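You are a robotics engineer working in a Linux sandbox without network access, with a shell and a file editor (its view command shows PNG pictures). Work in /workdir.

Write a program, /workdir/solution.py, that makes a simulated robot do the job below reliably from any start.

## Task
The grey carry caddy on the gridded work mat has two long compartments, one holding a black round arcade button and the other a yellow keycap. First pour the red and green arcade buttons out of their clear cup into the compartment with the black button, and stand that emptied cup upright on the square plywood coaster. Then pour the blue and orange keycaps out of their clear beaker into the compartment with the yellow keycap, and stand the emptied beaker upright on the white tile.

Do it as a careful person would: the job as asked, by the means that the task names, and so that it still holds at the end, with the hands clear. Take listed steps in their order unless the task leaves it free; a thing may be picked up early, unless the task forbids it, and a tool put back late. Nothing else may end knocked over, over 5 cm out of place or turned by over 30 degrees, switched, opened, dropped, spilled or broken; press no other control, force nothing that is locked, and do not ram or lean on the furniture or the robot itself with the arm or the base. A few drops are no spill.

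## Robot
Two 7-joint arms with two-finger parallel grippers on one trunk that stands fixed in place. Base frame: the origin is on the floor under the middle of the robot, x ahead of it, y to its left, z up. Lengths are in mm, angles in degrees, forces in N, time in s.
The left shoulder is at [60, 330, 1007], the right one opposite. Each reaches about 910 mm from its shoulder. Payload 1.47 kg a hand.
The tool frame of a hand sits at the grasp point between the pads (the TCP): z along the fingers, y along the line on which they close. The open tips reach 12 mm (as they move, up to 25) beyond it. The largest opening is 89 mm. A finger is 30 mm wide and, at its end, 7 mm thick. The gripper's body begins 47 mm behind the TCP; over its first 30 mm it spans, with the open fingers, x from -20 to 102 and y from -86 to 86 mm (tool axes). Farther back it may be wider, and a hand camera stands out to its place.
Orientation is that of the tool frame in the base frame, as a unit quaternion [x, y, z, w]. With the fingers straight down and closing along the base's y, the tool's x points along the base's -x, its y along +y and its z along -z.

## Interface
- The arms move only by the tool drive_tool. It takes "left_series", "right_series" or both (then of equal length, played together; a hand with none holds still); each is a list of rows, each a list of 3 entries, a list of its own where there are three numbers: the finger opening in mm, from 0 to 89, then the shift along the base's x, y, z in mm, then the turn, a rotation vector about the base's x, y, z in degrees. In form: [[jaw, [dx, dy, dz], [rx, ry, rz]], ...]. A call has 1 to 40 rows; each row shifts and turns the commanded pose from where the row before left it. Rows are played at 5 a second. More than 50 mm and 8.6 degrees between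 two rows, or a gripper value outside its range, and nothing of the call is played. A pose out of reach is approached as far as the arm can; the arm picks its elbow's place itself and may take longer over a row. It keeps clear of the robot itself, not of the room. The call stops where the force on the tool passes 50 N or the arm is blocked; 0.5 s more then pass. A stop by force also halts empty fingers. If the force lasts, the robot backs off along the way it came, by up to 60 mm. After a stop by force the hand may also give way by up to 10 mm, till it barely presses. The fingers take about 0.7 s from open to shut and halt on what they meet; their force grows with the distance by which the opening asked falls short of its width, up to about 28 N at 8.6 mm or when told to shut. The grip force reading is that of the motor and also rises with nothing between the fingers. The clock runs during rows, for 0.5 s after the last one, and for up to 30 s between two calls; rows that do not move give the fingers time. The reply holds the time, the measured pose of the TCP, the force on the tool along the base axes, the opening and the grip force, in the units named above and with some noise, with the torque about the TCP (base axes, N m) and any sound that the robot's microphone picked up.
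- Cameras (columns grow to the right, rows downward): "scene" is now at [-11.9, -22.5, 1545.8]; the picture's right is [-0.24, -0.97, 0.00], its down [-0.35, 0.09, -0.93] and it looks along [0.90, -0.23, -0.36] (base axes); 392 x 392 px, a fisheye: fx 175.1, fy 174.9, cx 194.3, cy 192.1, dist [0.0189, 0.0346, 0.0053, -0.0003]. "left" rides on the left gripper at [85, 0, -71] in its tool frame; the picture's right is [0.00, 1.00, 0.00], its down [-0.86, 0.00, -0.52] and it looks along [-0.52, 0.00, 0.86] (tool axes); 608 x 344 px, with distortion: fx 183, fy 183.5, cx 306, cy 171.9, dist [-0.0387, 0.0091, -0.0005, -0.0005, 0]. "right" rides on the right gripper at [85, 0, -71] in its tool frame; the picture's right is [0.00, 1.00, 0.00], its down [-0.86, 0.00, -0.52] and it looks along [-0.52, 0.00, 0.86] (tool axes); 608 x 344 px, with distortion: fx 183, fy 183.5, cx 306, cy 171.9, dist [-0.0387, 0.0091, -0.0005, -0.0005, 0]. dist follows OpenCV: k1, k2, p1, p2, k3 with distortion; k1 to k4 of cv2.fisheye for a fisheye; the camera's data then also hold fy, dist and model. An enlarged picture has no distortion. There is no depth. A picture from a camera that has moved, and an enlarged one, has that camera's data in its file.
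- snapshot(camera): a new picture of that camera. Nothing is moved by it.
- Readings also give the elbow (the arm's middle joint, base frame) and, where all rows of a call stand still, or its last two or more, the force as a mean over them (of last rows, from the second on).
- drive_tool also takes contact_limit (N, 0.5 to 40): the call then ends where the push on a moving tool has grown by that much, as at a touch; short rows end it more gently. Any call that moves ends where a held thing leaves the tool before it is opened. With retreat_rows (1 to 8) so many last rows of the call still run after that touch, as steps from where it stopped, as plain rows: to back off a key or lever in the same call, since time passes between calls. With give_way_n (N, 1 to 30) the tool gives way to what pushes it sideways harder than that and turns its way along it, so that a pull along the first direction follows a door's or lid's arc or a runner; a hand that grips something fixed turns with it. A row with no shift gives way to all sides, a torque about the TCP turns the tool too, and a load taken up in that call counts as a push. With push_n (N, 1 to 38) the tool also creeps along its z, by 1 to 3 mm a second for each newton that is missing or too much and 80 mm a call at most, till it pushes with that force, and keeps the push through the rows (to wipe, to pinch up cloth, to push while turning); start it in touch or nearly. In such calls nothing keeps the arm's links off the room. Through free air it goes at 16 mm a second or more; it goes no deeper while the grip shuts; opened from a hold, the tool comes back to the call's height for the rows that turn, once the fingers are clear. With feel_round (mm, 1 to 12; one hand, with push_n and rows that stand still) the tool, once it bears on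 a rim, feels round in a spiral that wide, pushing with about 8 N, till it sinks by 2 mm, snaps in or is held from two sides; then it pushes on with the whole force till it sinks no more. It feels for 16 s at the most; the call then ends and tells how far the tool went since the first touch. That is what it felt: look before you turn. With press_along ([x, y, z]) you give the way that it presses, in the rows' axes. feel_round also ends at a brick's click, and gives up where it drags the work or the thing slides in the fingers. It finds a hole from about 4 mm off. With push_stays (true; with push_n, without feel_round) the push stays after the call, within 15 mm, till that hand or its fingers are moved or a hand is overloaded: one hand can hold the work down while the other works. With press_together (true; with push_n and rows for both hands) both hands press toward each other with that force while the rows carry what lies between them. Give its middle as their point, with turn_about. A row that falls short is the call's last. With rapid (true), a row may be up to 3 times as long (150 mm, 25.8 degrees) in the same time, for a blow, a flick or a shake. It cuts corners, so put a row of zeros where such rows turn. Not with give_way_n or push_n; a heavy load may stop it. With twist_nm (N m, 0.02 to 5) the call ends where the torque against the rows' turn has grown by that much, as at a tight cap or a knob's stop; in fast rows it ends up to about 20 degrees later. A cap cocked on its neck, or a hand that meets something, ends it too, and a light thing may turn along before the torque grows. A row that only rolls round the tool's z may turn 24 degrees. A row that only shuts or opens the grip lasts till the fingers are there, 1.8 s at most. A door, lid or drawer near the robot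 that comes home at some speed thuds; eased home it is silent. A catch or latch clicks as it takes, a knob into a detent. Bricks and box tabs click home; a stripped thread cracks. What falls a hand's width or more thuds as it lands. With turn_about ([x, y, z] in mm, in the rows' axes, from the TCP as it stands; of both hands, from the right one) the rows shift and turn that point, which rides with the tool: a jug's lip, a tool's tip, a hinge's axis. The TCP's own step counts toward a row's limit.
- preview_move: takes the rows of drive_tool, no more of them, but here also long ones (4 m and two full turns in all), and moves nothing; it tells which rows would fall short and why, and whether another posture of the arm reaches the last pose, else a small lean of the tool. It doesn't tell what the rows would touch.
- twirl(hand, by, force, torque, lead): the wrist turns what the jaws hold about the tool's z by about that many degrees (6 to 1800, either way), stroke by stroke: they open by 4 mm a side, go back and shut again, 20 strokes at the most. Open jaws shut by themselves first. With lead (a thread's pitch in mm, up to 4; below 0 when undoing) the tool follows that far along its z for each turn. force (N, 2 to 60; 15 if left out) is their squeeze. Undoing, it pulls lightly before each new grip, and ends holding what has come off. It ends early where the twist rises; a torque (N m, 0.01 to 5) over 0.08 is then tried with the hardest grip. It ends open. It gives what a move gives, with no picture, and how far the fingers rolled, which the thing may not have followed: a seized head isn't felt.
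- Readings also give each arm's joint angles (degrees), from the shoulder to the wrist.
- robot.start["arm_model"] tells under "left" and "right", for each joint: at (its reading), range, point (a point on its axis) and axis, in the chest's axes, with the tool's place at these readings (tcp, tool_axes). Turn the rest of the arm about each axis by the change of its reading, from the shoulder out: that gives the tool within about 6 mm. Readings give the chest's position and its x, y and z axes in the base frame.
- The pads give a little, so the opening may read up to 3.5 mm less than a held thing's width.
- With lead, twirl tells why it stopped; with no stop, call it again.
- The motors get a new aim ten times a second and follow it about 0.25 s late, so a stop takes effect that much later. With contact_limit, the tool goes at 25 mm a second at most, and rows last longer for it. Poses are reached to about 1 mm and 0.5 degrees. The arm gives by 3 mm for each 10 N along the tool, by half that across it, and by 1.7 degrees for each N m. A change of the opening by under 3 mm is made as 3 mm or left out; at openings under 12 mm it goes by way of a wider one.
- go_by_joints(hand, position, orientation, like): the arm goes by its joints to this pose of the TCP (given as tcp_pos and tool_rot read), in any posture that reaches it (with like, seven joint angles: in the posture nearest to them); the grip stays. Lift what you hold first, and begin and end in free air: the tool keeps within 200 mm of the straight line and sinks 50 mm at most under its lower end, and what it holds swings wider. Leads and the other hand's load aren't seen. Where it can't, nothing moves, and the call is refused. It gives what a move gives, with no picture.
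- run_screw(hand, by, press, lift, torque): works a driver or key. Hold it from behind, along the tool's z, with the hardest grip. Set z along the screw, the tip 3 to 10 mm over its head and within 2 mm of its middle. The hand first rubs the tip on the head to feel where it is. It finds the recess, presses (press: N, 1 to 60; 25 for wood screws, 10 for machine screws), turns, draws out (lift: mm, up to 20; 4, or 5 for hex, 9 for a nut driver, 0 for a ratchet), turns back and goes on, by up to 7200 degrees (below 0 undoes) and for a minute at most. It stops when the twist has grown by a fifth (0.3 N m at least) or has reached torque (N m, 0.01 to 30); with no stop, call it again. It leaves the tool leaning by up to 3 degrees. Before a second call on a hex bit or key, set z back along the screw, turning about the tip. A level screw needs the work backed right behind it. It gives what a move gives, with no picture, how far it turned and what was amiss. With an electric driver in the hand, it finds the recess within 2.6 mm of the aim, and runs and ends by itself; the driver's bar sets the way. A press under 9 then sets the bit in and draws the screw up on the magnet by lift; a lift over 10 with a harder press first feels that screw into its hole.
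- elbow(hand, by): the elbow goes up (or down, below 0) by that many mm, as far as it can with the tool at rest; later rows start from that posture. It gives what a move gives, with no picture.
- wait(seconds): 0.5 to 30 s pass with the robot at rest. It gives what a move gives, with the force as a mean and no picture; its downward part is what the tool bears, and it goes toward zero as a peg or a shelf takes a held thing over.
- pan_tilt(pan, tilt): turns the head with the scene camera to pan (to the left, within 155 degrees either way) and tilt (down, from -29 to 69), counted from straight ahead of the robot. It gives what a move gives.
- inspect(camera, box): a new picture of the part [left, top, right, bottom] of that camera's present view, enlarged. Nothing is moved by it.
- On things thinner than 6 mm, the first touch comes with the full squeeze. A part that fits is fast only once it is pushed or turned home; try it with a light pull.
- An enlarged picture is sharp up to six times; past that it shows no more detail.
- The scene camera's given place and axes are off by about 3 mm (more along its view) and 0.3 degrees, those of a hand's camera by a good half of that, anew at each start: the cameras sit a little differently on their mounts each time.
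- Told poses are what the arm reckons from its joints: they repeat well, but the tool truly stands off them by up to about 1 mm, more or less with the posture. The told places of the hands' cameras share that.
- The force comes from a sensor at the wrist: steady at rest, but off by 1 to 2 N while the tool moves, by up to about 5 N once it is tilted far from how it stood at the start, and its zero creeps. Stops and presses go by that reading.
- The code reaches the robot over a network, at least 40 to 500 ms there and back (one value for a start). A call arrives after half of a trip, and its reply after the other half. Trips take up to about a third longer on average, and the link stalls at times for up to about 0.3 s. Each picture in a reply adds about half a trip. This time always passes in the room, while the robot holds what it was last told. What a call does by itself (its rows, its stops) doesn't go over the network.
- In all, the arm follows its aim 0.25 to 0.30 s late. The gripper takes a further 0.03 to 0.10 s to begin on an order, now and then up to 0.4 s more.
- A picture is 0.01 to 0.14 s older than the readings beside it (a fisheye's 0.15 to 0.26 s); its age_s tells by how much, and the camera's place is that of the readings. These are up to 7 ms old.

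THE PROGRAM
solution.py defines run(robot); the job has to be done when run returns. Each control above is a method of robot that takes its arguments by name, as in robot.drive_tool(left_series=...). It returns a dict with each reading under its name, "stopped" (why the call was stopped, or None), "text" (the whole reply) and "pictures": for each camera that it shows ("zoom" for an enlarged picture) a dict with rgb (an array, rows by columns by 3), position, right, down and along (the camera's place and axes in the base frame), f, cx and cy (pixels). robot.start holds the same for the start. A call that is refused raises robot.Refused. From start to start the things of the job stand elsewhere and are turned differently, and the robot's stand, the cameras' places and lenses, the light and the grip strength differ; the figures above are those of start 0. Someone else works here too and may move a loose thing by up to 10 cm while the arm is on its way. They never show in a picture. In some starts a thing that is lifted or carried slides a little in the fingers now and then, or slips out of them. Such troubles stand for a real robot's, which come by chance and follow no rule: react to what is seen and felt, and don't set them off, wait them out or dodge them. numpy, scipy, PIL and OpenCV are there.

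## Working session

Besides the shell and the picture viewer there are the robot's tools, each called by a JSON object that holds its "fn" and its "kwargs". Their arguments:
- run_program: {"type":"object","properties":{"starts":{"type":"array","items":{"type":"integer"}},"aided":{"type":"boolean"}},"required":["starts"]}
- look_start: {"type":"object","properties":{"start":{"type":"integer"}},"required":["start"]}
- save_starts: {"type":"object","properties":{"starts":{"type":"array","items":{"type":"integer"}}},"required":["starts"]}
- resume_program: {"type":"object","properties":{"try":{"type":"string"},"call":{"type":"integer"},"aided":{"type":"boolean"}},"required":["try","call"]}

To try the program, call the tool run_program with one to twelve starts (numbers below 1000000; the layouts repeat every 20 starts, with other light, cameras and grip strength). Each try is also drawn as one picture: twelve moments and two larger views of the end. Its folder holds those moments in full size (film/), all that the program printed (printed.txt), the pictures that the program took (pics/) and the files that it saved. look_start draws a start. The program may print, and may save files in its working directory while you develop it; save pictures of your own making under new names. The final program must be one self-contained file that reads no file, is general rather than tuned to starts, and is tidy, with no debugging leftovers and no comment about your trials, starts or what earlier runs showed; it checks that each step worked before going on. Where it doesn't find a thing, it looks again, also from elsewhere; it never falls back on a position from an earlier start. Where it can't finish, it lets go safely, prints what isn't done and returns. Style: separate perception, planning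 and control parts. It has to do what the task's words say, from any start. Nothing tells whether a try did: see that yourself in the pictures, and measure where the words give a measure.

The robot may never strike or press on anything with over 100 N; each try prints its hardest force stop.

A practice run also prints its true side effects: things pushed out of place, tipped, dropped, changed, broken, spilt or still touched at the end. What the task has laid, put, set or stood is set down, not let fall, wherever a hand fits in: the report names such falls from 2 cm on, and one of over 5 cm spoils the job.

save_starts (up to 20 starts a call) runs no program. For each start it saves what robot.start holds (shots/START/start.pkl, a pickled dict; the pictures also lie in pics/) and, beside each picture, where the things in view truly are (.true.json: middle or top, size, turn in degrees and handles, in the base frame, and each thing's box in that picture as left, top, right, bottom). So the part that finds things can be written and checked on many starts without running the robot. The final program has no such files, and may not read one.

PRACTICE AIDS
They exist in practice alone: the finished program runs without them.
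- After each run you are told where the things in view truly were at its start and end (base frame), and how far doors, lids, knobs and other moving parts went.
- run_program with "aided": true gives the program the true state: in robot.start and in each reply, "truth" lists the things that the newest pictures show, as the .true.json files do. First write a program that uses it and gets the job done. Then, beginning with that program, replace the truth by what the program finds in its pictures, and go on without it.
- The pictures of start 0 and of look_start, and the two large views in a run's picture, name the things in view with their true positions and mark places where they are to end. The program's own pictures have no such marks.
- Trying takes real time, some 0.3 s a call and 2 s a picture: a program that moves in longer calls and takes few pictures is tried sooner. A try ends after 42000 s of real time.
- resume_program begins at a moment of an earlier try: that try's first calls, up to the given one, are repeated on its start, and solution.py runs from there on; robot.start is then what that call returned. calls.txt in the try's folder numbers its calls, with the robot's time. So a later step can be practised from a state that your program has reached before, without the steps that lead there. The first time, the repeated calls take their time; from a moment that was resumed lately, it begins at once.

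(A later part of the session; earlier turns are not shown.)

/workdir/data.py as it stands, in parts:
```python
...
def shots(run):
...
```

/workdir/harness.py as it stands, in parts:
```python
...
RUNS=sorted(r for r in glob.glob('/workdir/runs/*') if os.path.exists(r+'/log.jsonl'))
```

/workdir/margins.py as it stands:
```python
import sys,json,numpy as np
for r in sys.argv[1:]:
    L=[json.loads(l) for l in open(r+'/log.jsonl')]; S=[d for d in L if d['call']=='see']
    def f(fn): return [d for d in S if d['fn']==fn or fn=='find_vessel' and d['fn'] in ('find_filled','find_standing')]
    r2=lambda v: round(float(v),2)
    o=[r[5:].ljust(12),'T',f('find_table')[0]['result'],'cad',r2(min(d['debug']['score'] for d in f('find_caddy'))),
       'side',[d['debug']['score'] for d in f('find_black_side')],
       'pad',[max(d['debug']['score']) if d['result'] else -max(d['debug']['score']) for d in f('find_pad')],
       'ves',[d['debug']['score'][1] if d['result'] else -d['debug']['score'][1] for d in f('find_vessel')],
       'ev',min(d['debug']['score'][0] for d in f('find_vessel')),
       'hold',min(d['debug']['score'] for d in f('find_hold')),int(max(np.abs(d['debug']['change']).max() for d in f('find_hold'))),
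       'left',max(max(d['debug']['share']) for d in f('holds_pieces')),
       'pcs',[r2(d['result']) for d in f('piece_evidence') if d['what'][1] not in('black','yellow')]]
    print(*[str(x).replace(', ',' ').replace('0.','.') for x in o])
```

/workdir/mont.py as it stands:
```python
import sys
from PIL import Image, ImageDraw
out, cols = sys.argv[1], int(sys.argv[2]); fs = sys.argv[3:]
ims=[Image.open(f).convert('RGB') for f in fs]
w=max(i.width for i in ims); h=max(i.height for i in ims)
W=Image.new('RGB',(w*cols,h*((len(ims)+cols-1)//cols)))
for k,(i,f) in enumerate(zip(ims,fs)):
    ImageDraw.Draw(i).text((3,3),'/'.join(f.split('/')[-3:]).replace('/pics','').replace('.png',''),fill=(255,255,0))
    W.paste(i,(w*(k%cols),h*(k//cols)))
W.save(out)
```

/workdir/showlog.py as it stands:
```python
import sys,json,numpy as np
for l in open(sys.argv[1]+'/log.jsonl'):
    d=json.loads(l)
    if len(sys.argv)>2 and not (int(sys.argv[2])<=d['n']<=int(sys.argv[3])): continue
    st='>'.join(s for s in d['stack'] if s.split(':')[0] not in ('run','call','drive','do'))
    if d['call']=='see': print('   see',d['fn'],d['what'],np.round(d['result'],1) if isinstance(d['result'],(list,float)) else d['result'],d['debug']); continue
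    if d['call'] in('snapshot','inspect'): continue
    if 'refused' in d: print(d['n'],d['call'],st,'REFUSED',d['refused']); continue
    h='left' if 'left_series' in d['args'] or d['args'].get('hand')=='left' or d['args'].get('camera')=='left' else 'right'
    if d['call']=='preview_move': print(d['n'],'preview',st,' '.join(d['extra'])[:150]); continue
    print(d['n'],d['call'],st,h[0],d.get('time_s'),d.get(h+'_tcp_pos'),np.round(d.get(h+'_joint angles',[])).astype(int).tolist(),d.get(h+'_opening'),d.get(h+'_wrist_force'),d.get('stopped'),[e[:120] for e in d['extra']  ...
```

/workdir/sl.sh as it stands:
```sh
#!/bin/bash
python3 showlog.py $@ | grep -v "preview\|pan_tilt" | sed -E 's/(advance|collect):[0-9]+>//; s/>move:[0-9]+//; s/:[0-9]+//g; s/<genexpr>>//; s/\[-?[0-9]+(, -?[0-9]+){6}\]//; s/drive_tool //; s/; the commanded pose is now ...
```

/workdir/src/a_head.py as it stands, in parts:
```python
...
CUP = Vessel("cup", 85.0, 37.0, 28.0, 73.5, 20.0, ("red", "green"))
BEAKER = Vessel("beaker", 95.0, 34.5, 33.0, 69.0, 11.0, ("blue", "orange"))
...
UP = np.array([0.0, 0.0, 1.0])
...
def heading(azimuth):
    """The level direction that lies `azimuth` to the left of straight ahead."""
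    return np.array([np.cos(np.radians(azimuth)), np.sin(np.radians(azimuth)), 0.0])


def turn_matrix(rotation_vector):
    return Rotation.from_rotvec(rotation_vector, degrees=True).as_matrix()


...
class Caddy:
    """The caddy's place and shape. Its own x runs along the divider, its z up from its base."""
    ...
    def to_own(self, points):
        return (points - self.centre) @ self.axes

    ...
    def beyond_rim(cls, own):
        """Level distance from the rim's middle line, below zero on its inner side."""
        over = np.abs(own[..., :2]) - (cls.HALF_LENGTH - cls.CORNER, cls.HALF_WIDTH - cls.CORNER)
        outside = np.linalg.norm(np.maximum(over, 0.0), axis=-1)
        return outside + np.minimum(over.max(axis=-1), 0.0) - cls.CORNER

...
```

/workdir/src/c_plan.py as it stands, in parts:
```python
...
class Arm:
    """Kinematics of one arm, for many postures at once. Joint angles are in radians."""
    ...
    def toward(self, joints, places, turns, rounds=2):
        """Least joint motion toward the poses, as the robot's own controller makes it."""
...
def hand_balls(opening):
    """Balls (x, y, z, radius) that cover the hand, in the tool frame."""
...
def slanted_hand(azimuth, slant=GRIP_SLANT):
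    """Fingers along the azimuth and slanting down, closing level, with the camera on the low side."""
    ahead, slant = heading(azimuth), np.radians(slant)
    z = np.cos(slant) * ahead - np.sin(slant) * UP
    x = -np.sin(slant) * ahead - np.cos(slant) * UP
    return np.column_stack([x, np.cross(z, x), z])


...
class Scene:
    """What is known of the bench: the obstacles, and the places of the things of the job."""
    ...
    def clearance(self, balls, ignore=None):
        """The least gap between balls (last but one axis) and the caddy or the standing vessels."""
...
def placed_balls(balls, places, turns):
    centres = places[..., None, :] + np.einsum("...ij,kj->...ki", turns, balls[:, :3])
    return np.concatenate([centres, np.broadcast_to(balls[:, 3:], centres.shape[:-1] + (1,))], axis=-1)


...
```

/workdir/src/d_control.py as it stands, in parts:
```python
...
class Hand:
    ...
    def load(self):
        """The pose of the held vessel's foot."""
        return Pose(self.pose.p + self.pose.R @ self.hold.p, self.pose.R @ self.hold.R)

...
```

```bash
cd /workdir && python3 margins.py runs/017* 2>&1 | tail -4; ./sl.sh runs/017_start62 | sed -n 1,135p | grep -v piece_ev; ./sl.sh runs/017_start64 | sed -n 16,60p
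```

```text
017_start59  T 813.0 cad .39 side [-1.66] pad [.71 .77 .7 .33 .6 .68 .5] ves [.48 .38 .43 .45 .36 .38 .48 .54 .56 .41 .46] ev 1.0 hold .34 9 left .0 pcs [.63 .24 .7 .83]
017_start62  T 81.0 cad .31 side [-.98] pad [-.38 -.38 -.28 .65 .71 .55 .31] ves [.59 .36 .51 .52 .37 .4 .45 .55 .51 -.17 -.19 -.2] ev 1.0 hold .35 5 left .0 pcs [.99 .55]
017_start64  T 813.0 cad .37 side [-1.88] pad [.65 .77 .54 .31 .66 .68 .37] ves [.56 .46 .49 .48 .36 .43 .54 .55 .57 .53 .41] ev 1.0 hold .36 2 left .0 pcs [.57 .61 .9 .93]
1 go_by_joints survey>go_by_joints l 6.7 [499.8, 200.7, 1202.0]  88.8 [-0.3, 0.0, 0.1]
3 survey>follow l 8.6 [500.7, 379.4, 1202.4]  88.8 [-0.4, -0.3, 0.2]
5 go_by_joints survey>go_by_joints r 15.5 [499.8, -199.6, 1202.1]  88.8 [0.3, -0.1, 0.4]
7 survey>follow r 17.6 [500.4, -380.8, 1202.2]  88.8 [1.0, -0.1, 0.0]
   see find_table [] 810.0 {}
   see find_caddy [] [ 700. -190.  810.    0.] {'score': 0.3475593030452728}
   see find_filled ['cup'] [ 657. -470.  810.] {'score': [1.0, 0.59]}
   see find_pad ['coaster'] None {'score': [0.18, 0.34, 0.2, 0.22, 0.38]}
   see find_pad ['coaster'] None {'score': [0.18, 0.2, 0.38]}
17 survey>locate_pad>search>overview l 29.3 [499.9, 199.9, 1201.9]  88.8 [0.1, 0.3, -0.2]
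19 survey>locate_pad>search>overview l 31.4 [500.1, 379.6, 1201.2]  88.8 [0.1, -0.1, -0.1]
20 survey>locate_pad>search>overview r 33.4 [500.0, -199.6, 1201.3]  88.8 [0.0, 0.0, 0.7]
22 survey>locate_pad>search>overview r 35.5 [500.0, -379.9, 1202.3]  88.8 [0.0, -0.4, -0.1]
   see find_pad ['coaster'] None {'score': [0.12, 0.28, 0.21]}
25 survey>locate_pad>search>overview l 39.6 [620.4, 439.5, 1203.6]  88.8 [-0.2, -0.6, 0.4]
27 survey>locate_pad>search>overview l 41.3 [500.5, 380.6, 1200.2]  88.8 [-0.1, -0.5, 0.1]
28 survey>locate_pad>search>overview r 43.7 [619.4, -440.0, 1203.0]  88.8 [0.1, -0.4, 0.3]
30 survey>locate_pad>search>overview r 45.5 [499.3, -380.3, 1201.1]  88.8 [-0.2, 0.0, 0.5]
   see find_pad ['coaster'] [ 526.5 -641.5  815. ] {'score': [0.65, 0.37, 0.18]}
   see find_filled ['beaker'] [670.  68. 810.] {'score': [1.0, 0.36]}
   see find_pad ['tile'] [535.   48.5 817. ] {'score': [0.71, 0.71, 0.67, 0.62, 0.47]}
   see find_black_side [] -1 {'score': -0.98}
32 pick_up>approach>follow r 52.4 [587.8, -504.2, 948.3]  88.8 [0.9, -0.3, 0.2]
   see find_filled ['cup'] [ 656. -468.  810.] {'score': [1.0, 0.51]}
34 pick_up>approach>feel_way>follow r 55.2 [617.8, -487.6, 913.0]  88.8 [0.6, -0.4, 0.2]
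   see find_filled ['cup'] [ 656. -469.  810.] {'score': [1.0, 0.52]}
36 pick_up>approach>feel_way>follow r 59.0 [651.7, -471.9, 874.9]  88.8 [0.3, -0.1, 0.6]
   see find_filled ['cup'] [ 658. -468.  810.] {'score': [1.0, 0.37]}
38 pick_up>grip>set_jaw r 61.2 [651.7, -471.9, 875.1]  74.4 [0.3, 0.0, 1.2]
39 pick_up>follow r 62.8 [651.4, -472.0, 914.5]  74.4 [0.7, -0.3, -0.4]
   see find_hold ['cup'] [41.7  0.  48.2] {'score': 0.41, 'change': [0.0, 0.0, -1.0, -1.0]}
42 pour>bring_over>carry>follow r 65.5 [666.0, -407.4, 1016.6]  74.4 [0.5, -0.5, 0.0]
   see find_hold ['cup'] [41.7  1.  48.2] {'score': 0.37, 'change': [0.0, 1.0, -1.0, -1.0]}
   see find_caddy [] [ 710. -192.  810.    0.] {'score': 0.3746016025543213}
48 pour>bring_over>carry>follow r 69.5 [679.0, -363.4, 1017.0]  74.4 [1.3, -0.4, -0.3]
   see find_hold ['cup'] [42.1  0.  47.8] {'score': 0.35, 'change': [0.0, 0.0, -1.0, -0.5]}
   see find_caddy [] [ 710. -192.  810.    0.] {'score': 0.36216965317726135}
53 pour>bring_over>carry>follow r 73.7 [710.4, -261.5, 1016.3]  74.4 [0.9, -0.6, 0.2]
   see find_hold ['cup'] [42.2  0.  46.7] {'score': 0.4, 'change': [-1.0, 0.0, -1.0, 1.0]}
   see find_caddy [] [ 7.10e+02 -1.92e+02  8.10e+02  5.00e-01] {'score': 0.321726530790329}
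58 pour>tip>follow r 84.8 [676.1, -266.5, 989.9]  74.4 [1.7, -1.6, -0.6] None ['heard: thud, thud']
59 pour>tip>follow r 86.0 [669.1, -267.4, 987.1]  74.4 [1.5, -1.9, -0.7]
60 wait pour>tip r 87.5 [669.1, -267.4, 987.2]  74.4 [1.6, -1.9, -0.6]
61 pour>tip>follow r 95.1 [710.7, -260.7, 1014.7]  73.3 [1.0, -0.6, 0.4]
   see find_hold ['cup'] [40.6 -1.  44.1] {'score': 0.45, 'change': [-4.0, -1.0, -2.0, 3.0]}
   see holds_pieces ['cup'] False {'share': [0.0, 0.0]}
64 stand>hover_over>follow r 101.4 [521.6, -640.1, 902.5]  73.3 [-0.4, 0.1, -1.2]
   see find_hold ['cup'] [39.2 -1.  45.5] {'score': 0.4, 'change': [-5.0, -1.0, -1.0, 2.5]}
   see find_pad ['coaster'] [ 525.  -633.5  815. ] {'score': [0.55]}
66 stand>hover_over>follow r 103.7 [516.9, -632.9, 900.2]  73.3 [-0.1, 0.1, -1.1]
67 stand>set_down r 107.0 [517.4, -632.7, 878.5]  73.3 [-0.5, -0.3, -1.0] stopped in row 14 (right hand): the force on the tool changed by as much as was asked; the commanded pose now lies on the row'
68 stand>set_down>let_go>set_jaw r 108.4 [517.5, -632.6, 878.5]  88.8 [-0.4, -0.2, -0.7]
69 stand>set_down>let_go r 110.4 [439.8, -628.2, 949.4]  88.8 [-0.7, -0.1, -0.3]
   see find_pad ['coaster'] [ 525. -635.  815.] {'score': [0.31]}
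   see find_standing ['cup'] [ 528. -634.  817.] {'score': [1.0, 0.4], 'each': [0.4000000059604645]}
71 park r 112.7 [440.6, -628.5, 1141.8]  88.8 [-0.2, -0.3, -0.8]
72 go_by_joints park>go_by_joints r 115.2 [499.7, -380.8, 1202.0]  88.8 [0.1, 0.3, 0.0]
74 missing_pieces>look_into>follow r 121.5 [560.1, -235.5, 1105.7]  88.8 [-0.5, -0.2, -0.6]
77 missing_pieces>look_into>park r 122.7 [559.7, -235.7, 1142.5]  88.8 [-0.4, 0.2, -0.7]
78 go_by_joints missing_pieces>look_into>park>go_by_joints r 125.5 [499.8, -380.6, 1201.8]  88.8 [0.0, 0.1, -0.2]
80 pick_up>approach>follow l 129.4 [623.5, 131.1, 959.6]  88.8 [0.2, -0.3, 0.2]
   see find_filled ['beaker'] [668.  70. 810.] {'score': [1.0, 0.45]}
82 pick_up>approach>feel_way>follow l 132.2 [642.6, 104.0, 922.2]  88.8 [-0.1, -0.4, 0.1]
   see find_filled ['beaker'] [668.  68. 810.] {'score': [1.0, 0.55]}
84 pick_up>approach>feel_way>follow l 135.2 [666.0, 71.4, 885.5]  88.8 [-0.4, -0.4, 0.0]
   see find_filled ['beaker'] [669.  67. 810.] {'score': [1.0, 0.51]}
86 pick_up>grip>set_jaw l 137.0 [665.9, 71.6, 885.6]  69.6 [0.3, -0.2, 0.9]
87 pick_up>follow l 138.6 [664.6, 71.8, 924.6]  69.6 [-0.5, -0.3, -1.2]
   see find_hold ['beaker'] [48.5 -2.  54.5] {'score': 0.59, 'change': [-1.0, -2.0, -1.0, 0.0]}
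90 pour>bring_over>carry>follow l 141.1 [677.9, 14.2, 1026.2]  52.9 [-0.1, -0.2, -0.4] stopped in row 4 (left hand): the held thing left the tool ['heard: thud']
91 recover>withdraw>let_go>set_jaw l 142.7 [677.9, 14.3, 1026.3]  88.8 [-0.1, -0.2, -0.4]
92 recover>withdraw>let_go l 144.7 [630.9, 72.0, 1100.1]  88.8 [0.0, -0.8, -0.4]
93 recover>withdraw>park l 145.7 [631.1, 72.4, 1142.5]  88.8 [-0.4, -0.3, -0.1]
94 go_by_joints recover>withdraw>park>go_by_joints l 148.3 [500.1, 379.1, 1201.5]  88.8 [-0.2, -0.1, -0.1]
   see find_caddy [] [ 706. -192.  810.    0.] {'score': 0.3118175268173218}
100 pick_up>approach_again>close_views>follow l 154.9 [626.6, 33.3, 1023.2]  88.8 [0.0, -0.5, -0.1]
111 pick_up>approach_again>close_views>follow l 158.8 [618.2, -68.2, 1005.4]  88.8 [0.0, -0.5, 0.0]
114 pick_up>approach_again>close_views>follow l 163.7 [682.7, 77.0, 1018.9]  88.8 [-0.3, -0.5, -0.5]
   see find_standing ['beaker'] None {'score': [1.0, 0.17], 'each': [0.07000000029802322, 0.3100000023841858, 0.14000000059604645]}
117 pick_up>approach_again>close_views>follow l 167.5 [628.1, 100.3, 1024.8]  88.8 [0.0, -0.5, -0.3]
128 pick_up>approach_again>close_views>follow l 170.4 [601.8, 15.9, 1011.8]  88.8 [0.0, -0.6, -0.1]
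131 pick_up>approach_again>close_views>follow l 174.4 [666.7, 133.8, 1020.4]  88.8 [0.3, -0.4, -0.2]
   see find_standing ['beaker'] None {'score': [1.0, 0.19], 'each': [0.10000000149011612, 0.3700000047683716, 0.11999999731779099]}
134 pick_up>approach_again>close_views>follow l 177.4 [498.0, 85.7, 1031.6]  88.8 [0.2, -0.2, -0.4]
137 pick_up>approach_again>close_views>follow l 179.8 [528.6, 12.5, 1034.8]  88.8 [0.1, -0.4, -0.2]
140 pick_up>approach_again>close_views>follow l 183.0 [461.1, 6.6, 1019.6]  88.8 [0.1, -0.1, -0.6]
143 pick_up>approach_again>close_views>follow l 187.1 [541.4, 116.1, 1026.6]  88.8 [0.1, 0.3, -0.5]
   see find_standing ['beaker'] None {'score': [1.0, 0.2], 'each': [0.11999999731779099, 0.4300000071525574, 0.14000000059604645, 0.10999999940395355]}
145 withdraw>let_go>set_jaw l 189.1 [541.4, 115.3, 1026.6]  88.8 [-0.2, -0.4, -0.4]
146 withdraw>let_go l 191.1 [544.9, 155.6, 1122.1]  88.8 [-0.3, -0.5, -0.3]
147 withdraw>park l 191.9 [545.3, 155.0, 1142.6]  88.8 [-0.4, -0.5, -0.4]
148 go_by_joints withdraw>park>go_by_joints l 195.3 [500.2, 379.9, 1201.6]  88.8 [0.0, -0.5, -0.5]
12 pick_up>approach>follow r 30.8 [608.6, -271.5, 952.0]  88.8 [0.0, 3.1, 0.3]
   see find_filled ['cup'] [ 653. -213.  813.] {'score': [1.0, 0.49]}
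14 pick_up>approach>feel_way>follow r 33.8 [626.0, -246.7, 915.0]  88.8 [-0.4, 3.3, 0.2]
   see find_filled ['cup'] [ 653. -213.  813.] {'score': [1.0, 0.48]}
16 pick_up>approach>feel_way>follow r 37.2 [649.9, -216.8, 877.6]  88.8 [-0.1, 3.3, 0.1]
   see find_filled ['cup'] [ 656. -211.  813.] {'score': [1.0, 0.36]}
18 pick_up>grip>set_jaw r 39.3 [649.8, -217.0, 877.7]  73.5 [-0.3, 3.2, 0.7]
19 pick_up>follow r 41.0 [649.8, -217.1, 917.5]  73.5 [-0.4, 3.2, -0.7]
   see find_hold ['cup'] [41.4 -2.  46.4] {'score': 0.43, 'change': [-1.0, -2.0, -2.0, 0.0]}
22 pour>bring_over>carry>follow r 44.2 [664.4, -151.0, 1018.6]  73.5 [-0.3, 3.1, -0.4]
   see find_hold ['cup'] [41.4 -1.  47.4] {'score': 0.4, 'change': [-1.0, -1.0, -1.0, 0.0]}
   see find_caddy [] [ 7.08e+02  7.00e+01  8.13e+02 -5.00e-01] {'score': 0.4040147364139557}
28 pour>bring_over>carry>follow r 49.6 [686.9, -106.8, 1018.4]  73.5 [-0.6, 3.3, -0.5]
   see find_hold ['cup'] [41.8 -1.  47.1] {'score': 0.36, 'change': [-1.0, -1.0, -1.0, 0.5]}
   see find_caddy [] [ 7.08e+02  7.00e+01  8.13e+02 -5.00e-01] {'score': 0.40522873401641846}
33 pour>bring_over>carry>follow r 54.8 [741.1, -2.3, 1019.4]  73.5 [-0.3, 3.3, -0.6]
   see find_hold ['cup'] [41.8 -1.  47.1] {'score': 0.43, 'change': [-1.0, -1.0, -1.0, 0.5]}
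   see find_caddy [] [700.  70. 813.   0.] {'score': 0.38022592663764954}
39 pour>bring_over>carry>follow r 59.5 [727.6, -1.3, 1019.0]  73.5 [-0.3, 3.1, -0.3]
   see find_hold ['cup'] [41.2 -1.  46.7] {'score': 0.42, 'change': [-2.0, -1.0, -1.0, 1.0]}
   see find_caddy [] [ 7.08e+02  7.00e+01  8.13e+02 -5.00e-01] {'score': 0.3803013563156128}
45 pour>bring_over>carry>follow r 64.1 [720.7, -0.7, 1018.8]  73.5 [-0.4, 3.2, -0.9]
   see find_hold ['cup'] [40.4 -1.  47.4] {'score': 0.4, 'change': [-2.0, -1.0, -1.0, 0.0]}
   see find_caddy [] [708.  70. 813.   0.] {'score': 0.3831142783164978}
50 pour>bring_over>carry>follow r 69.2 [705.4, 1.3, 1018.4]  73.5 [-0.3, 3.3, -0.5]
   see find_hold ['cup'] [40.7 -2.  49.2] {'score': 0.43, 'change': [-1.0, -2.0, 0.0, -1.0]}
   see find_caddy [] [708.  70. 813.   0.] {'score': 0.38297221064567566}
55 pour>tip>follow r 81.1 [674.5, -5.9, 1002.5]  73.5 [-1.9, 5.0, -1.0] None ['heard: thud, thud']
56 pour>tip>follow r 82.2 [670.4, -6.4, 1000.7]  73.5 [-1.5, 5.5, -0.6]
57 wait pour>tip r 83.9 [669.2, -6.6, 1000.7]  73.5 [-1.7, 5.4, -0.8]
58 pour>tip>follow r 90.5 [705.5, 0.5, 1018.4]  73.5 [-0.4, 3.3, 0.0]
   see find_hold ['cup'] [40.7 -2.  49.2] {'score': 0.45, 'change': [-1.0, -2.0, 0.0, -1.0]}
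   see holds_pieces ['cup'] False {'share': [0.0, 0.0]}
61 stand>hover_over>follow r 96.3 [621.3, -371.4, 907.3]  73.5 [-0.2, 3.2, -0.5]
   see find_hold ['cup'] [40.7 -1.  48.2] {'score': 0.38, 'change': [-1.0, -1.0, -1.0, -1.0]}
   see find_pad ['coaster'] [ 625.5 -368.   818. ] {'score': [0.54]}
63 stand>hover_over>follow r 98.0 [621.9, -367.9, 907.3]  73.5 [-0.2, 3.4, -0.6]
64 stand>set_down r 101.7 [621.9, -368.6, 883.3]  73.5 [-0.5, 3.4, 0.3] stopped in row 15 (right hand): the force on the tool changed by as much as was asked; the commanded pose now lies on the row's 
65 stand>set_down>let_go>set_jaw r 103.2 [621.9, -368.6, 883.3]  88.8 [-0.5, 3.4, -0.2]
66 stand>set_down>let_go r 105.4 [555.6, -399.7, 958.1]  88.8 [-0.6, 3.5, -0.3]
   see find_pad ['coaster'] [ 624.5 -369.5  818. ] {'score': [0.31]}
   see find_standing ['cup'] [ 629.5 -367.5  820. ] {'score': [1.0, 0.43], 'each': [0.4300000071525574]}
68 park r 107.9 [556.0, -399.6, 1142.6]  88.8 [-0.1, 3.5, -0.5]
69 go_by_joints park>go_by_joints r 109.7 [499.4, -379.7, 1201.9]  88.8 [0.3, 0.8, -0.2]
71 missing_pieces>look_into>follow r 116.2 [552.3, 4.6, 1109.7]  88.8 [-0.3, 2.2, -0.2]
```

```bash
cd /workdir && ls runs/017_start62/pics | grep -v json | tail -16 | tr '\n' ' '; python3 mont.py /workdir/view/a.png 2 $(ls runs/017_start62/pics/*.png | tail -13 | head -8 | tr '\n' ' '); cat data.py harness.py | head -80
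```

```text
101_left.png 103_left.png 107_left.png 116_zoom.png 117_left.png 118_right.png 122_left.png 133_left.png 137_left.png 140_left.png 151_left.png 155_left.png 158_left.png 161_left.png 164_left.png 168_left.png import json,glob,os,numpy as np
from PIL import Image
from scipy.spatial.transform import Rotation as Rot
NAMES = {'cup':'empty measuring cup','beaker':'lab beaker','coaster':'plywood coaster','tile':'transfer tile'}
class Shot(dict):
    def pic(s):
        d=json.load(open(s['path']+'.json')); d['rgb']=np.array(Image.open(s['path']+'.png').convert('RGB'))
        for k in ('position','right','down','along'): d[k]=np.array(d[k])
        return d
def shots(run):
    files=sorted(f[:-4] for f in glob.glob(run+'/pics/*.png') if not os.path.basename(f).startswith('000') and os.path.exists(f[:-4]+'.json'))
    out=[]; state={}; T={}
    for l in open(run+'/log.jsonl'):
        d=json.loads(l); state.update({k:v for k,v in d.items() if k.startswith(('left_','right_','time'))})
        fresh={}
        for t in d.get('truth') or []: fresh.setdefault(t['name'],[]).append(t)
        for k,v in fresh.items():
            if k!='caddy' or len(v)==2: T[k]=v
        for c in d.get('cams',[]):
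            if len(out)>=len(files): break
            st=[s.split(':')[0] for s in d['stack']]
            out.append(Shot(path=files[len(out)],n=d['n'],cam=d['args']['camera'],zoom=c=='zoom',stack=st,lines=d['stack'],state=dict(state),T=dict(T),fresh=fresh,run=run))
    return out
def tool(s,h=None):
    h=h or s['cam']; return np.array(s['state'][h+'_tcp_pos']),Rot.from_quat(s['state'][h+'_tool_rot']).as_matrix()
import time
from data import *
DEBUG={}
exec(open('/workdir/src/a_head.py').read()+open('/workdir/src/b_see.py').read()+open('/workdir/src/c_plan.py').read())
np.set_printoptions(precision=1,suppress=True,linewidth=220)
def V(s): return View(s.pic(), s['cam']!='scene' and not s['zoom'])
def tcaddy(s): return np.r_[np.mean([t['top'][:2] for t in s['T']['caddy']],axis=0),813]
def tpos(s,thing): return np.array(s['T'][NAMES[thing.name]][0]['centre'])
RUNS=sorted(r for r in glob.glob('/workdir/runs/*') if os.path.exists(r+'/log.jsonl'))
```

View /workdir/view/a.png

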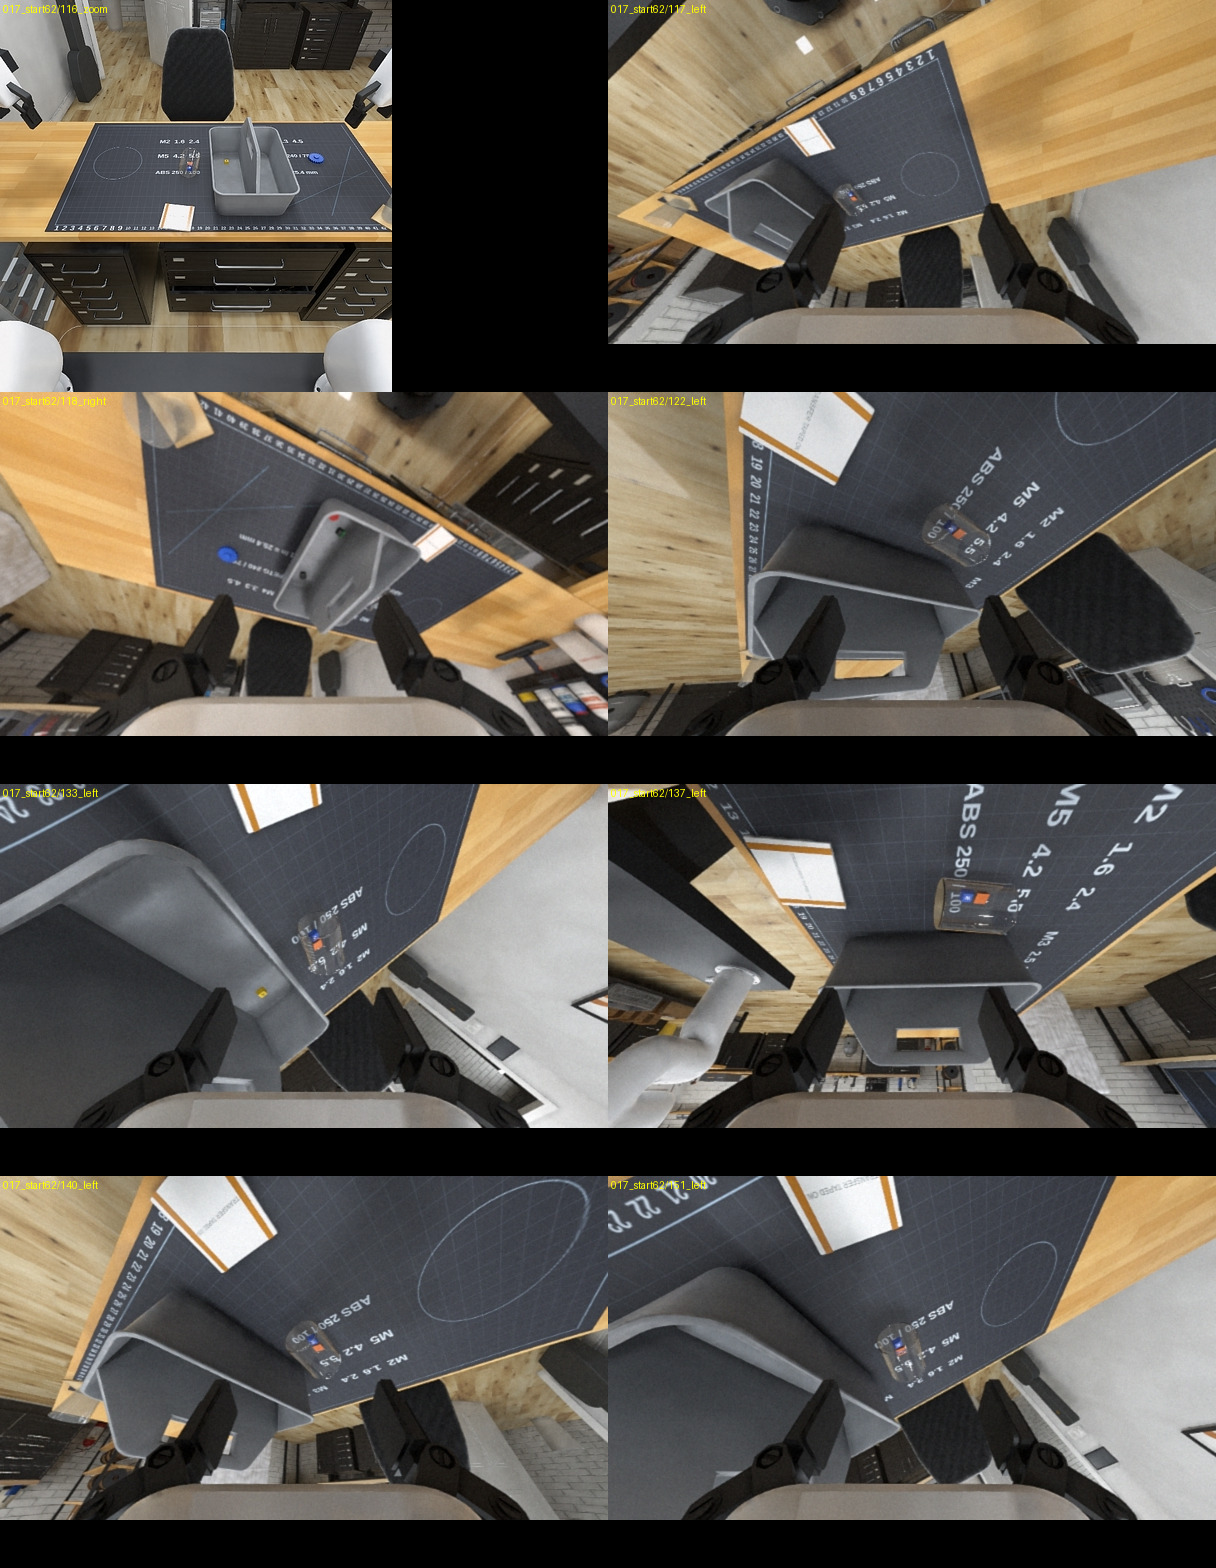

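```bash
cd /workdir && python3 - <<'E'
import json,glob,numpy as np
np.set_printoptions(precision=1,suppress=True,linewidth=200)
D=[];S=[]
for r in sorted(glob.glob('runs/*/log.jsonl')):
    L=[json.loads(l) for l in open(r)]
    C=[np.array(d['result']) for d in L if d['call']=='see' and d['fn']=='find_caddy' and d['result']]
    T=[t['top'] for d in L for t in d.get('truth') or [] if t['name']=='caddy']
    if not C: continue
    d=max([np.abs(c-C[0])[:2].max()+3.07*abs(c[3]-C[0][3]) for c in C]); D.append(d)
    if T:
        x=T[0][0]; S.append((C[0][0]-x, np.mean([c[0]-x for c in C[1:]]), np.max([abs(c[0]-x) for c in C[1:]])))
print(np.sort(D)); S=np.array(S); print(S.mean(0),S.std(0),np.abs(S).max(0))
E
for r in runs/013*; do echo $r; grep FAULT $r/printed.txt; done
```

```text
runs/013_start40
FAULT drop cup [ 649. -304. 1014.] -> [636.0, -216.0, 847.0] [76.0, 74.0, 85.0]
FAULT drop beaker [ 756.  181. 1023.] -> [831.0, 206.0, 850.0] [75.0, 71.0, 95.0]
runs/013_start44
FAULT drop cup [ 635. -227. 1016.] -> [566.0, -297.0, 847.0] [76.0, 74.0, 85.0]
FAULT drop beaker [ 640.  309. 1024.] -> [722.0, 258.0, 850.0] [75.0, 71.0, 95.0]
runs/013_start45
runs/013_start48
FAULT drop cup [ 535. -195. 1017.] -> [396.0, -1422.0, 34.0] [76.0, 74.0, 85.0]
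FAULT drop beaker [ 608.  286. 1029.] -> [787.0, 356.0, 848.0] [75.0, 71.0, 95.0]
runs/013_start50
FAULT drop cup [ 537. -372. 1020.] -> [605.0, -346.0, 847.0] [76.0, 74.0, 85.0]
FAULT drop beaker [ 663.  137. 1033.] -> [665.0, 132.0, 860.0] [75.0, 71.0, 95.0]
runs/013_start52
FAULT drop cup [ 645. -413. 1021.] -> [593.0, -340.0, 847.0] [76.0, 74.0, 85.0]
numpy/_core/fromnumeric.py:3860: RuntimeWarning: Mean of empty slice.
  return _methods._mean(a, axis=axis, dtype=dtype,
numpy/_core/_methods.py:144: RuntimeWarning: invalid value encountered in scalar divide
  ret = ret.dtype.type(ret / rcount)
Traceback (most recent call last):
  File "<stdin>", line 11, in <module>
ValueError: zero-size array to reduction operation maximum which has no identity
```

```bash
cd /workdir && python3 - <<'E'
import json,glob,numpy as np
np.set_printoptions(precision=1,suppress=True,linewidth=200)
D=[];S=[]
for r in sorted(glob.glob('runs/*/log.jsonl')):
    L=[json.loads(l) for l in open(r)]
    C=[np.array(d['result']) for d in L if d['call']=='see' and d['fn']=='find_caddy' and d['result']]
    T=[t['top'] for d in L for t in d.get('truth') or [] if t['name']=='caddy']
    if len(C)<2: continue
    d=max([np.abs(c-C[0])[:2].max()+3.07*abs(c[3]-C[0][3]) for c in C]); D.append(d)
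    if T:
        x=T[0][0]; S.append((C[0][0]-x, np.mean([c[0]-x for c in C[1:]]), np.max([abs(c[0]-x) for c in C[1:]])))
print(np.sort(D)); S=np.array(S); print(S.mean(0),S.std(0),np.abs(S).max(0))
E
python3 - <<'E'
import sys; sys.path.insert(0,'/workdir')
from harness import *
for r in RUNS:
    if '/013' in r or '017_start62' in r:
        sh=[s for s in shots(r) if 'close_views' in s['stack']]
        print(r[14:],[(s['n'],s['cam'][0]) for s in sh], [sh[-1]['T'][k][0] for k in ('lab beaker',)] if sh else '')
E
```

```text
[ 1.5  1.5  2.   2.   2.   2.   2.   3.5  3.5  3.5  3.5  3.5  3.5  3.5  4.   4.   4.   4.   5.5  5.5  5.5  5.5  6.   7.1  7.5  7.5  7.5  7.5  8.   9.1  9.5 11.1 11.1 11.5 19.1 19.1]
[-1.3  1.3  4.5] [1.9 4.3 3. ] [ 4.  11.2 12. ]
013_start40 [(55, 'r'), (58, 'r'), (61, 'r'), (64, 'r'), (105, 'l'), (116, 'l'), (119, 'l')] [{'name': 'lab beaker', 'centre': [831.0, 206.0, 850.0], 'size': [75.0, 71.0, 95.0], 'yaw': -61.0, 'tilt': 89, 'foot_top_z': [800.0, 899.0]}]
013_start44 [(49, 'r'), (52, 'r'), (55, 'r'), (58, 'r'), (99, 'l'), (110, 'l'), (113, 'l')] [{'name': 'lab beaker', 'centre': [722.0, 258.0, 850.0], 'size': [75.0, 71.0, 95.0], 'yaw': 60.0, 'tilt': 89, 'foot_top_z': [803.0, 896.0]}]
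013_start45 [] 
013_start48 [(85, 'l'), (96, 'l'), (99, 'l')] [{'name': 'lab beaker', 'centre': [787.0, 356.0, 848.0], 'size': [75.0, 71.0, 95.0], 'yaw': 56.0, 'tilt': 89, 'foot_top_z': [802.0, 893.0]}]
013_start50 [(49, 'r'), (52, 'r'), (55, 'r'), (58, 'r'), (99, 'l'), (110, 'l'), (113, 'l')] [{'name': 'lab beaker', 'centre': [665.0, 132.0, 860.0], 'size': [75.0, 71.0, 95.0], 'yaw': 14.0, 'tilt': 0, 'foot_top_z': [813.0, 908.0]}]
013_start52 [(49, 'r'), (52, 'r'), (55, 'r'), (58, 'r')] [{'name': 'lab beaker', 'centre': [668.0, 210.0, 860.0], 'size': [75.0, 71.0, 95.0], 'yaw': 0.0, 'tilt': 0, 'foot_top_z': [813.0, 908.0]}]
017_start62 [(101, 'l'), (112, 'l'), (115, 'l'), (118, 'l'), (129, 'l'), (132, 'l'), (135, 'l'), (138, 'l'), (141, 'l'), (144, 'l')] [{'name': 'lab beaker', 'centre': [763.0, 14.0, 849.0], 'size': [75.0, 71.0, 95.0], 'yaw': -97.0, 'tilt': 90, 'foot_top_z': [804.0, 894.0]}]
```

```bash
cd /workdir && python3 - <<'E'
import json
for l in open('runs/017_start62/log.jsonl'):
    d=json.loads(l)
    if d['call']=='preview_move' and 101<d['n']<108: print(d['n'],d['extra'])
    if d['n']==100 and 'left_joint angles' in d: print(d['left_joint angles'])
import pickle
st=pickle.load(open('shots/0/start.pkl','rb')); print(st['arm_model']['left']['range'])
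E
```

```text
[10.1, 18.5, 20.7, 91.6, -8.8, 52.1, 154.1]
102 ['left hand would fall short: row 3, 4 (row 3: the arm is stretched; short by 5.0 mm and 2.0 degrees; no clear posture reaches the last pose from here; it does with the tool turned by [-13.0, -26.0, -6.0] degrees about the base axes)']
103 ['left hand would fall short: row 3, 4 (row 3: the arm is stretched; short by 6.0 mm and 2.0 degrees; no clear posture reaches the last pose from here; it does with the tool turned by [-14.0, -26.0, -5.0] degrees about the base axes)']
104 ['left hand would fall short: row 2, 3, 4 (row 2: the arm is stretched; short by 27.0 mm and 10.0 degrees; no clear posture reaches the last pose from here; it does with the tool turned by [-14.0, -26.0, -5.0] degrees about the base axes)']
105 ['left hand would fall short: row 3, 4 (row 3: the arm is stretched; short by 7.0 mm and 3.0 degrees; no clear posture reaches the last pose from here; it does with the tool turned by [-14.0, -26.0, -4.0] degrees about the base axes)']
106 ['left hand would fall short: row 2, 3, 4 (row 2: the arm is stretched; short by 28.0 mm and 10.0 degrees; no clear posture reaches the last pose from here; it does with the tool turned by [-13.0, -26.0, -6.0] degrees about the base axes)']
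107 ['left hand would fall short: row 3, 4 (row 3: the arm is stretched; short by 11.0 mm and 3.0 degrees; no clear posture reaches the last pose from here; it does with the tool turned by [-6.0, -29.0, -5.0] degrees about the base axes)']
[[-175.0, 175.0], [-116.0, 118.0], [-175.0, 175.0], [-3.0, 181.0], [-175.0, 175.0], [-95.0, 178.0], [-175.0, 175.0]]
```

```bash
cd /workdir && cat > /tmp/reach.py <<'E'
import sys,pickle,json,time
exec(open('/workdir/src/a_head.py').read()+open('/workdir/src/c_plan.py').read())
np.set_printoptions(precision=0, suppress=True, linewidth=200)
st=pickle.load(open(f'/workdir/shots/0/start.pkl','rb')); arm=Arm(st,'right')
print(arm.points, arm.tcp, np.linalg.norm(np.diff(arm.points,axis=0),axis=1), np.linalg.norm(arm.points-arm.tcp,axis=1))
print(arm.axes.round(2)*100)
# reach for a vertical and leaning hand
for lean in (0,10,20,30,45):
    far=0
    for r in np.arange(450,900,10.):
        R=slanted_hand(10.,90.-lean); p=arm.points[0]*[1,1,0]+r*heading(10.)+853*UP
        q=np.radians([[-10.0, 0.0, 5.0, 100.0, 20.0, 70.0, 130.0]])
        q,e,_=arm.toward(q,p[None],R[None],60)
        if e[0]<1 and (q>arm.low).all() and (q<arm.high).all(): far=r
    print(lean,far)
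E
python3 /tmp/reach.py
```

```text
[[  60. -330. 1007.]
 [  60. -330. 1007.]
 [  20. -363. 1295.]
 [  59. -329. 1305.]
 [ 236. -177. 1567.]
 [ 236. -177. 1567.]
 [ 293. -128. 1470.]] [ 293. -127. 1321.] [  0. 293.  52. 351.   0. 123.] [441. 441. 362. 310. 258. 258. 150.]
[[   0.    0.  100.]
 [ -63.   77.    0.]
 [ -14.  -11.   98.]
 [ -65.   76.   -0.]
 [  62.   53.   58.]
 [ -65.   76.    0.]
 [   0.    0. -100.]]
0 0
10 0
20 0
30 450.0
45 870.0
```

```bash
cd /workdir && cat > /tmp/reach.py <<'E'
import sys,pickle,json,time
exec(open('/workdir/src/a_head.py').read()+open('/workdir/src/c_plan.py').read())
np.set_printoptions(precision=0, suppress=True, linewidth=200)
rng=np.random.default_rng(0)
def ik_ok(arm,P,R):
    ok=np.zeros(len(P),bool)
    for j3,j5 in ((0,0),(40,-40),(-40,40)):
      for j7 in (-90,90):
        q=np.tile(np.radians([[0, 30., j3, 70.0, j5, 70.0, j7]]),(len(P),1)); q[:,0]=np.arctan2(P[:,1]-arm.points[0,1],P[:,0]-60)
        q,e,pts=arm.toward(q,P,R,25); q=(q+np.pi)%(2*np.pi)-np.pi
        ok|=(e<1)&(q>arm.low+.05).all(1)&(q<arm.high-.05).all(1)&(q[:,3]>np.radians(22))&(pts[:,3,2]>950)
    return ok
res=[]
for s in range(20):
    st=pickle.load(open(f'/workdir/shots/{s}/start.pkl','rb')); T={}
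    for c in('left','right','scene'):
        for t in json.load(open(f'/workdir/shots/{s}/pics/000_{c}.true.json'))['things']: T.setdefault(t['name'],[]).append(t)
    sc=Scene(); sc.table=813.; ys=sorted({t['top'][1] for t in T['caddy']}); sc.caddy=Caddy([T['caddy'][0]['top'][0],np.mean(ys),813],0)
    for h,v,n in (('right',CUP,'empty measuring cup'),('left',BEAKER,'lab beaker')):
      arm=Arm(st,h)
      for k in range(5):
        while True:
            c=np.r_[T[n][0]['centre'][:2]+rng.normal(0,70,2),813+35]; a=heading(rng.uniform(0,360))
            if min(Caddy.beyond_rim(sc.caddy.to_own(c+a*u)) for u in(-30,30))>28: break
        C=[];P=[];R=[]
        for sl,sp,cam in itertools.product(range(-50,51,10),range(-30,31,10),(1,-1)):
            rad=turn_matrix(sp*a)@UP; z=-np.cos(np.radians(sl))*rad-np.sin(np.radians(sl))*a
            y=np.cross(a,rad)*cam; Rm=np.column_stack([np.cross(y,z),y,z])
            C.append((sl,sp,cam)); R.append(Rm); P.append(c+a*(v.height/2-25)*np.sign(sl+.1)-10*z)
        C,P,R=map(np.array,(C,P,R)); B=placed_balls(hand_balls(89),P,R)
        free=(sc.clearance(B)>4)&((B[...,2]-B[...,3]).min(1)>813+1)
        ok=free.copy()
        if free.any(): ok[free]=ik_ok(arm,P[free],R[free])
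        res.append((free.any(),ok.any(),(ok&(C[:,0]>=0)).any(),(ok&(C[:,0]>=20)).any(),(ok&(C[:,0]>=40)).any()))
print(np.mean(res,0)*100,'free, reachable, slant>=0, >=20, >=40')
E
time python3 /tmp/reach.py
```

```text
[96. 96. 91. 79. 66.] free, reachable, slant>=0, >=20, >=40
real	0m13.928s
user	0m13.329s
sys	0m0.096s
```

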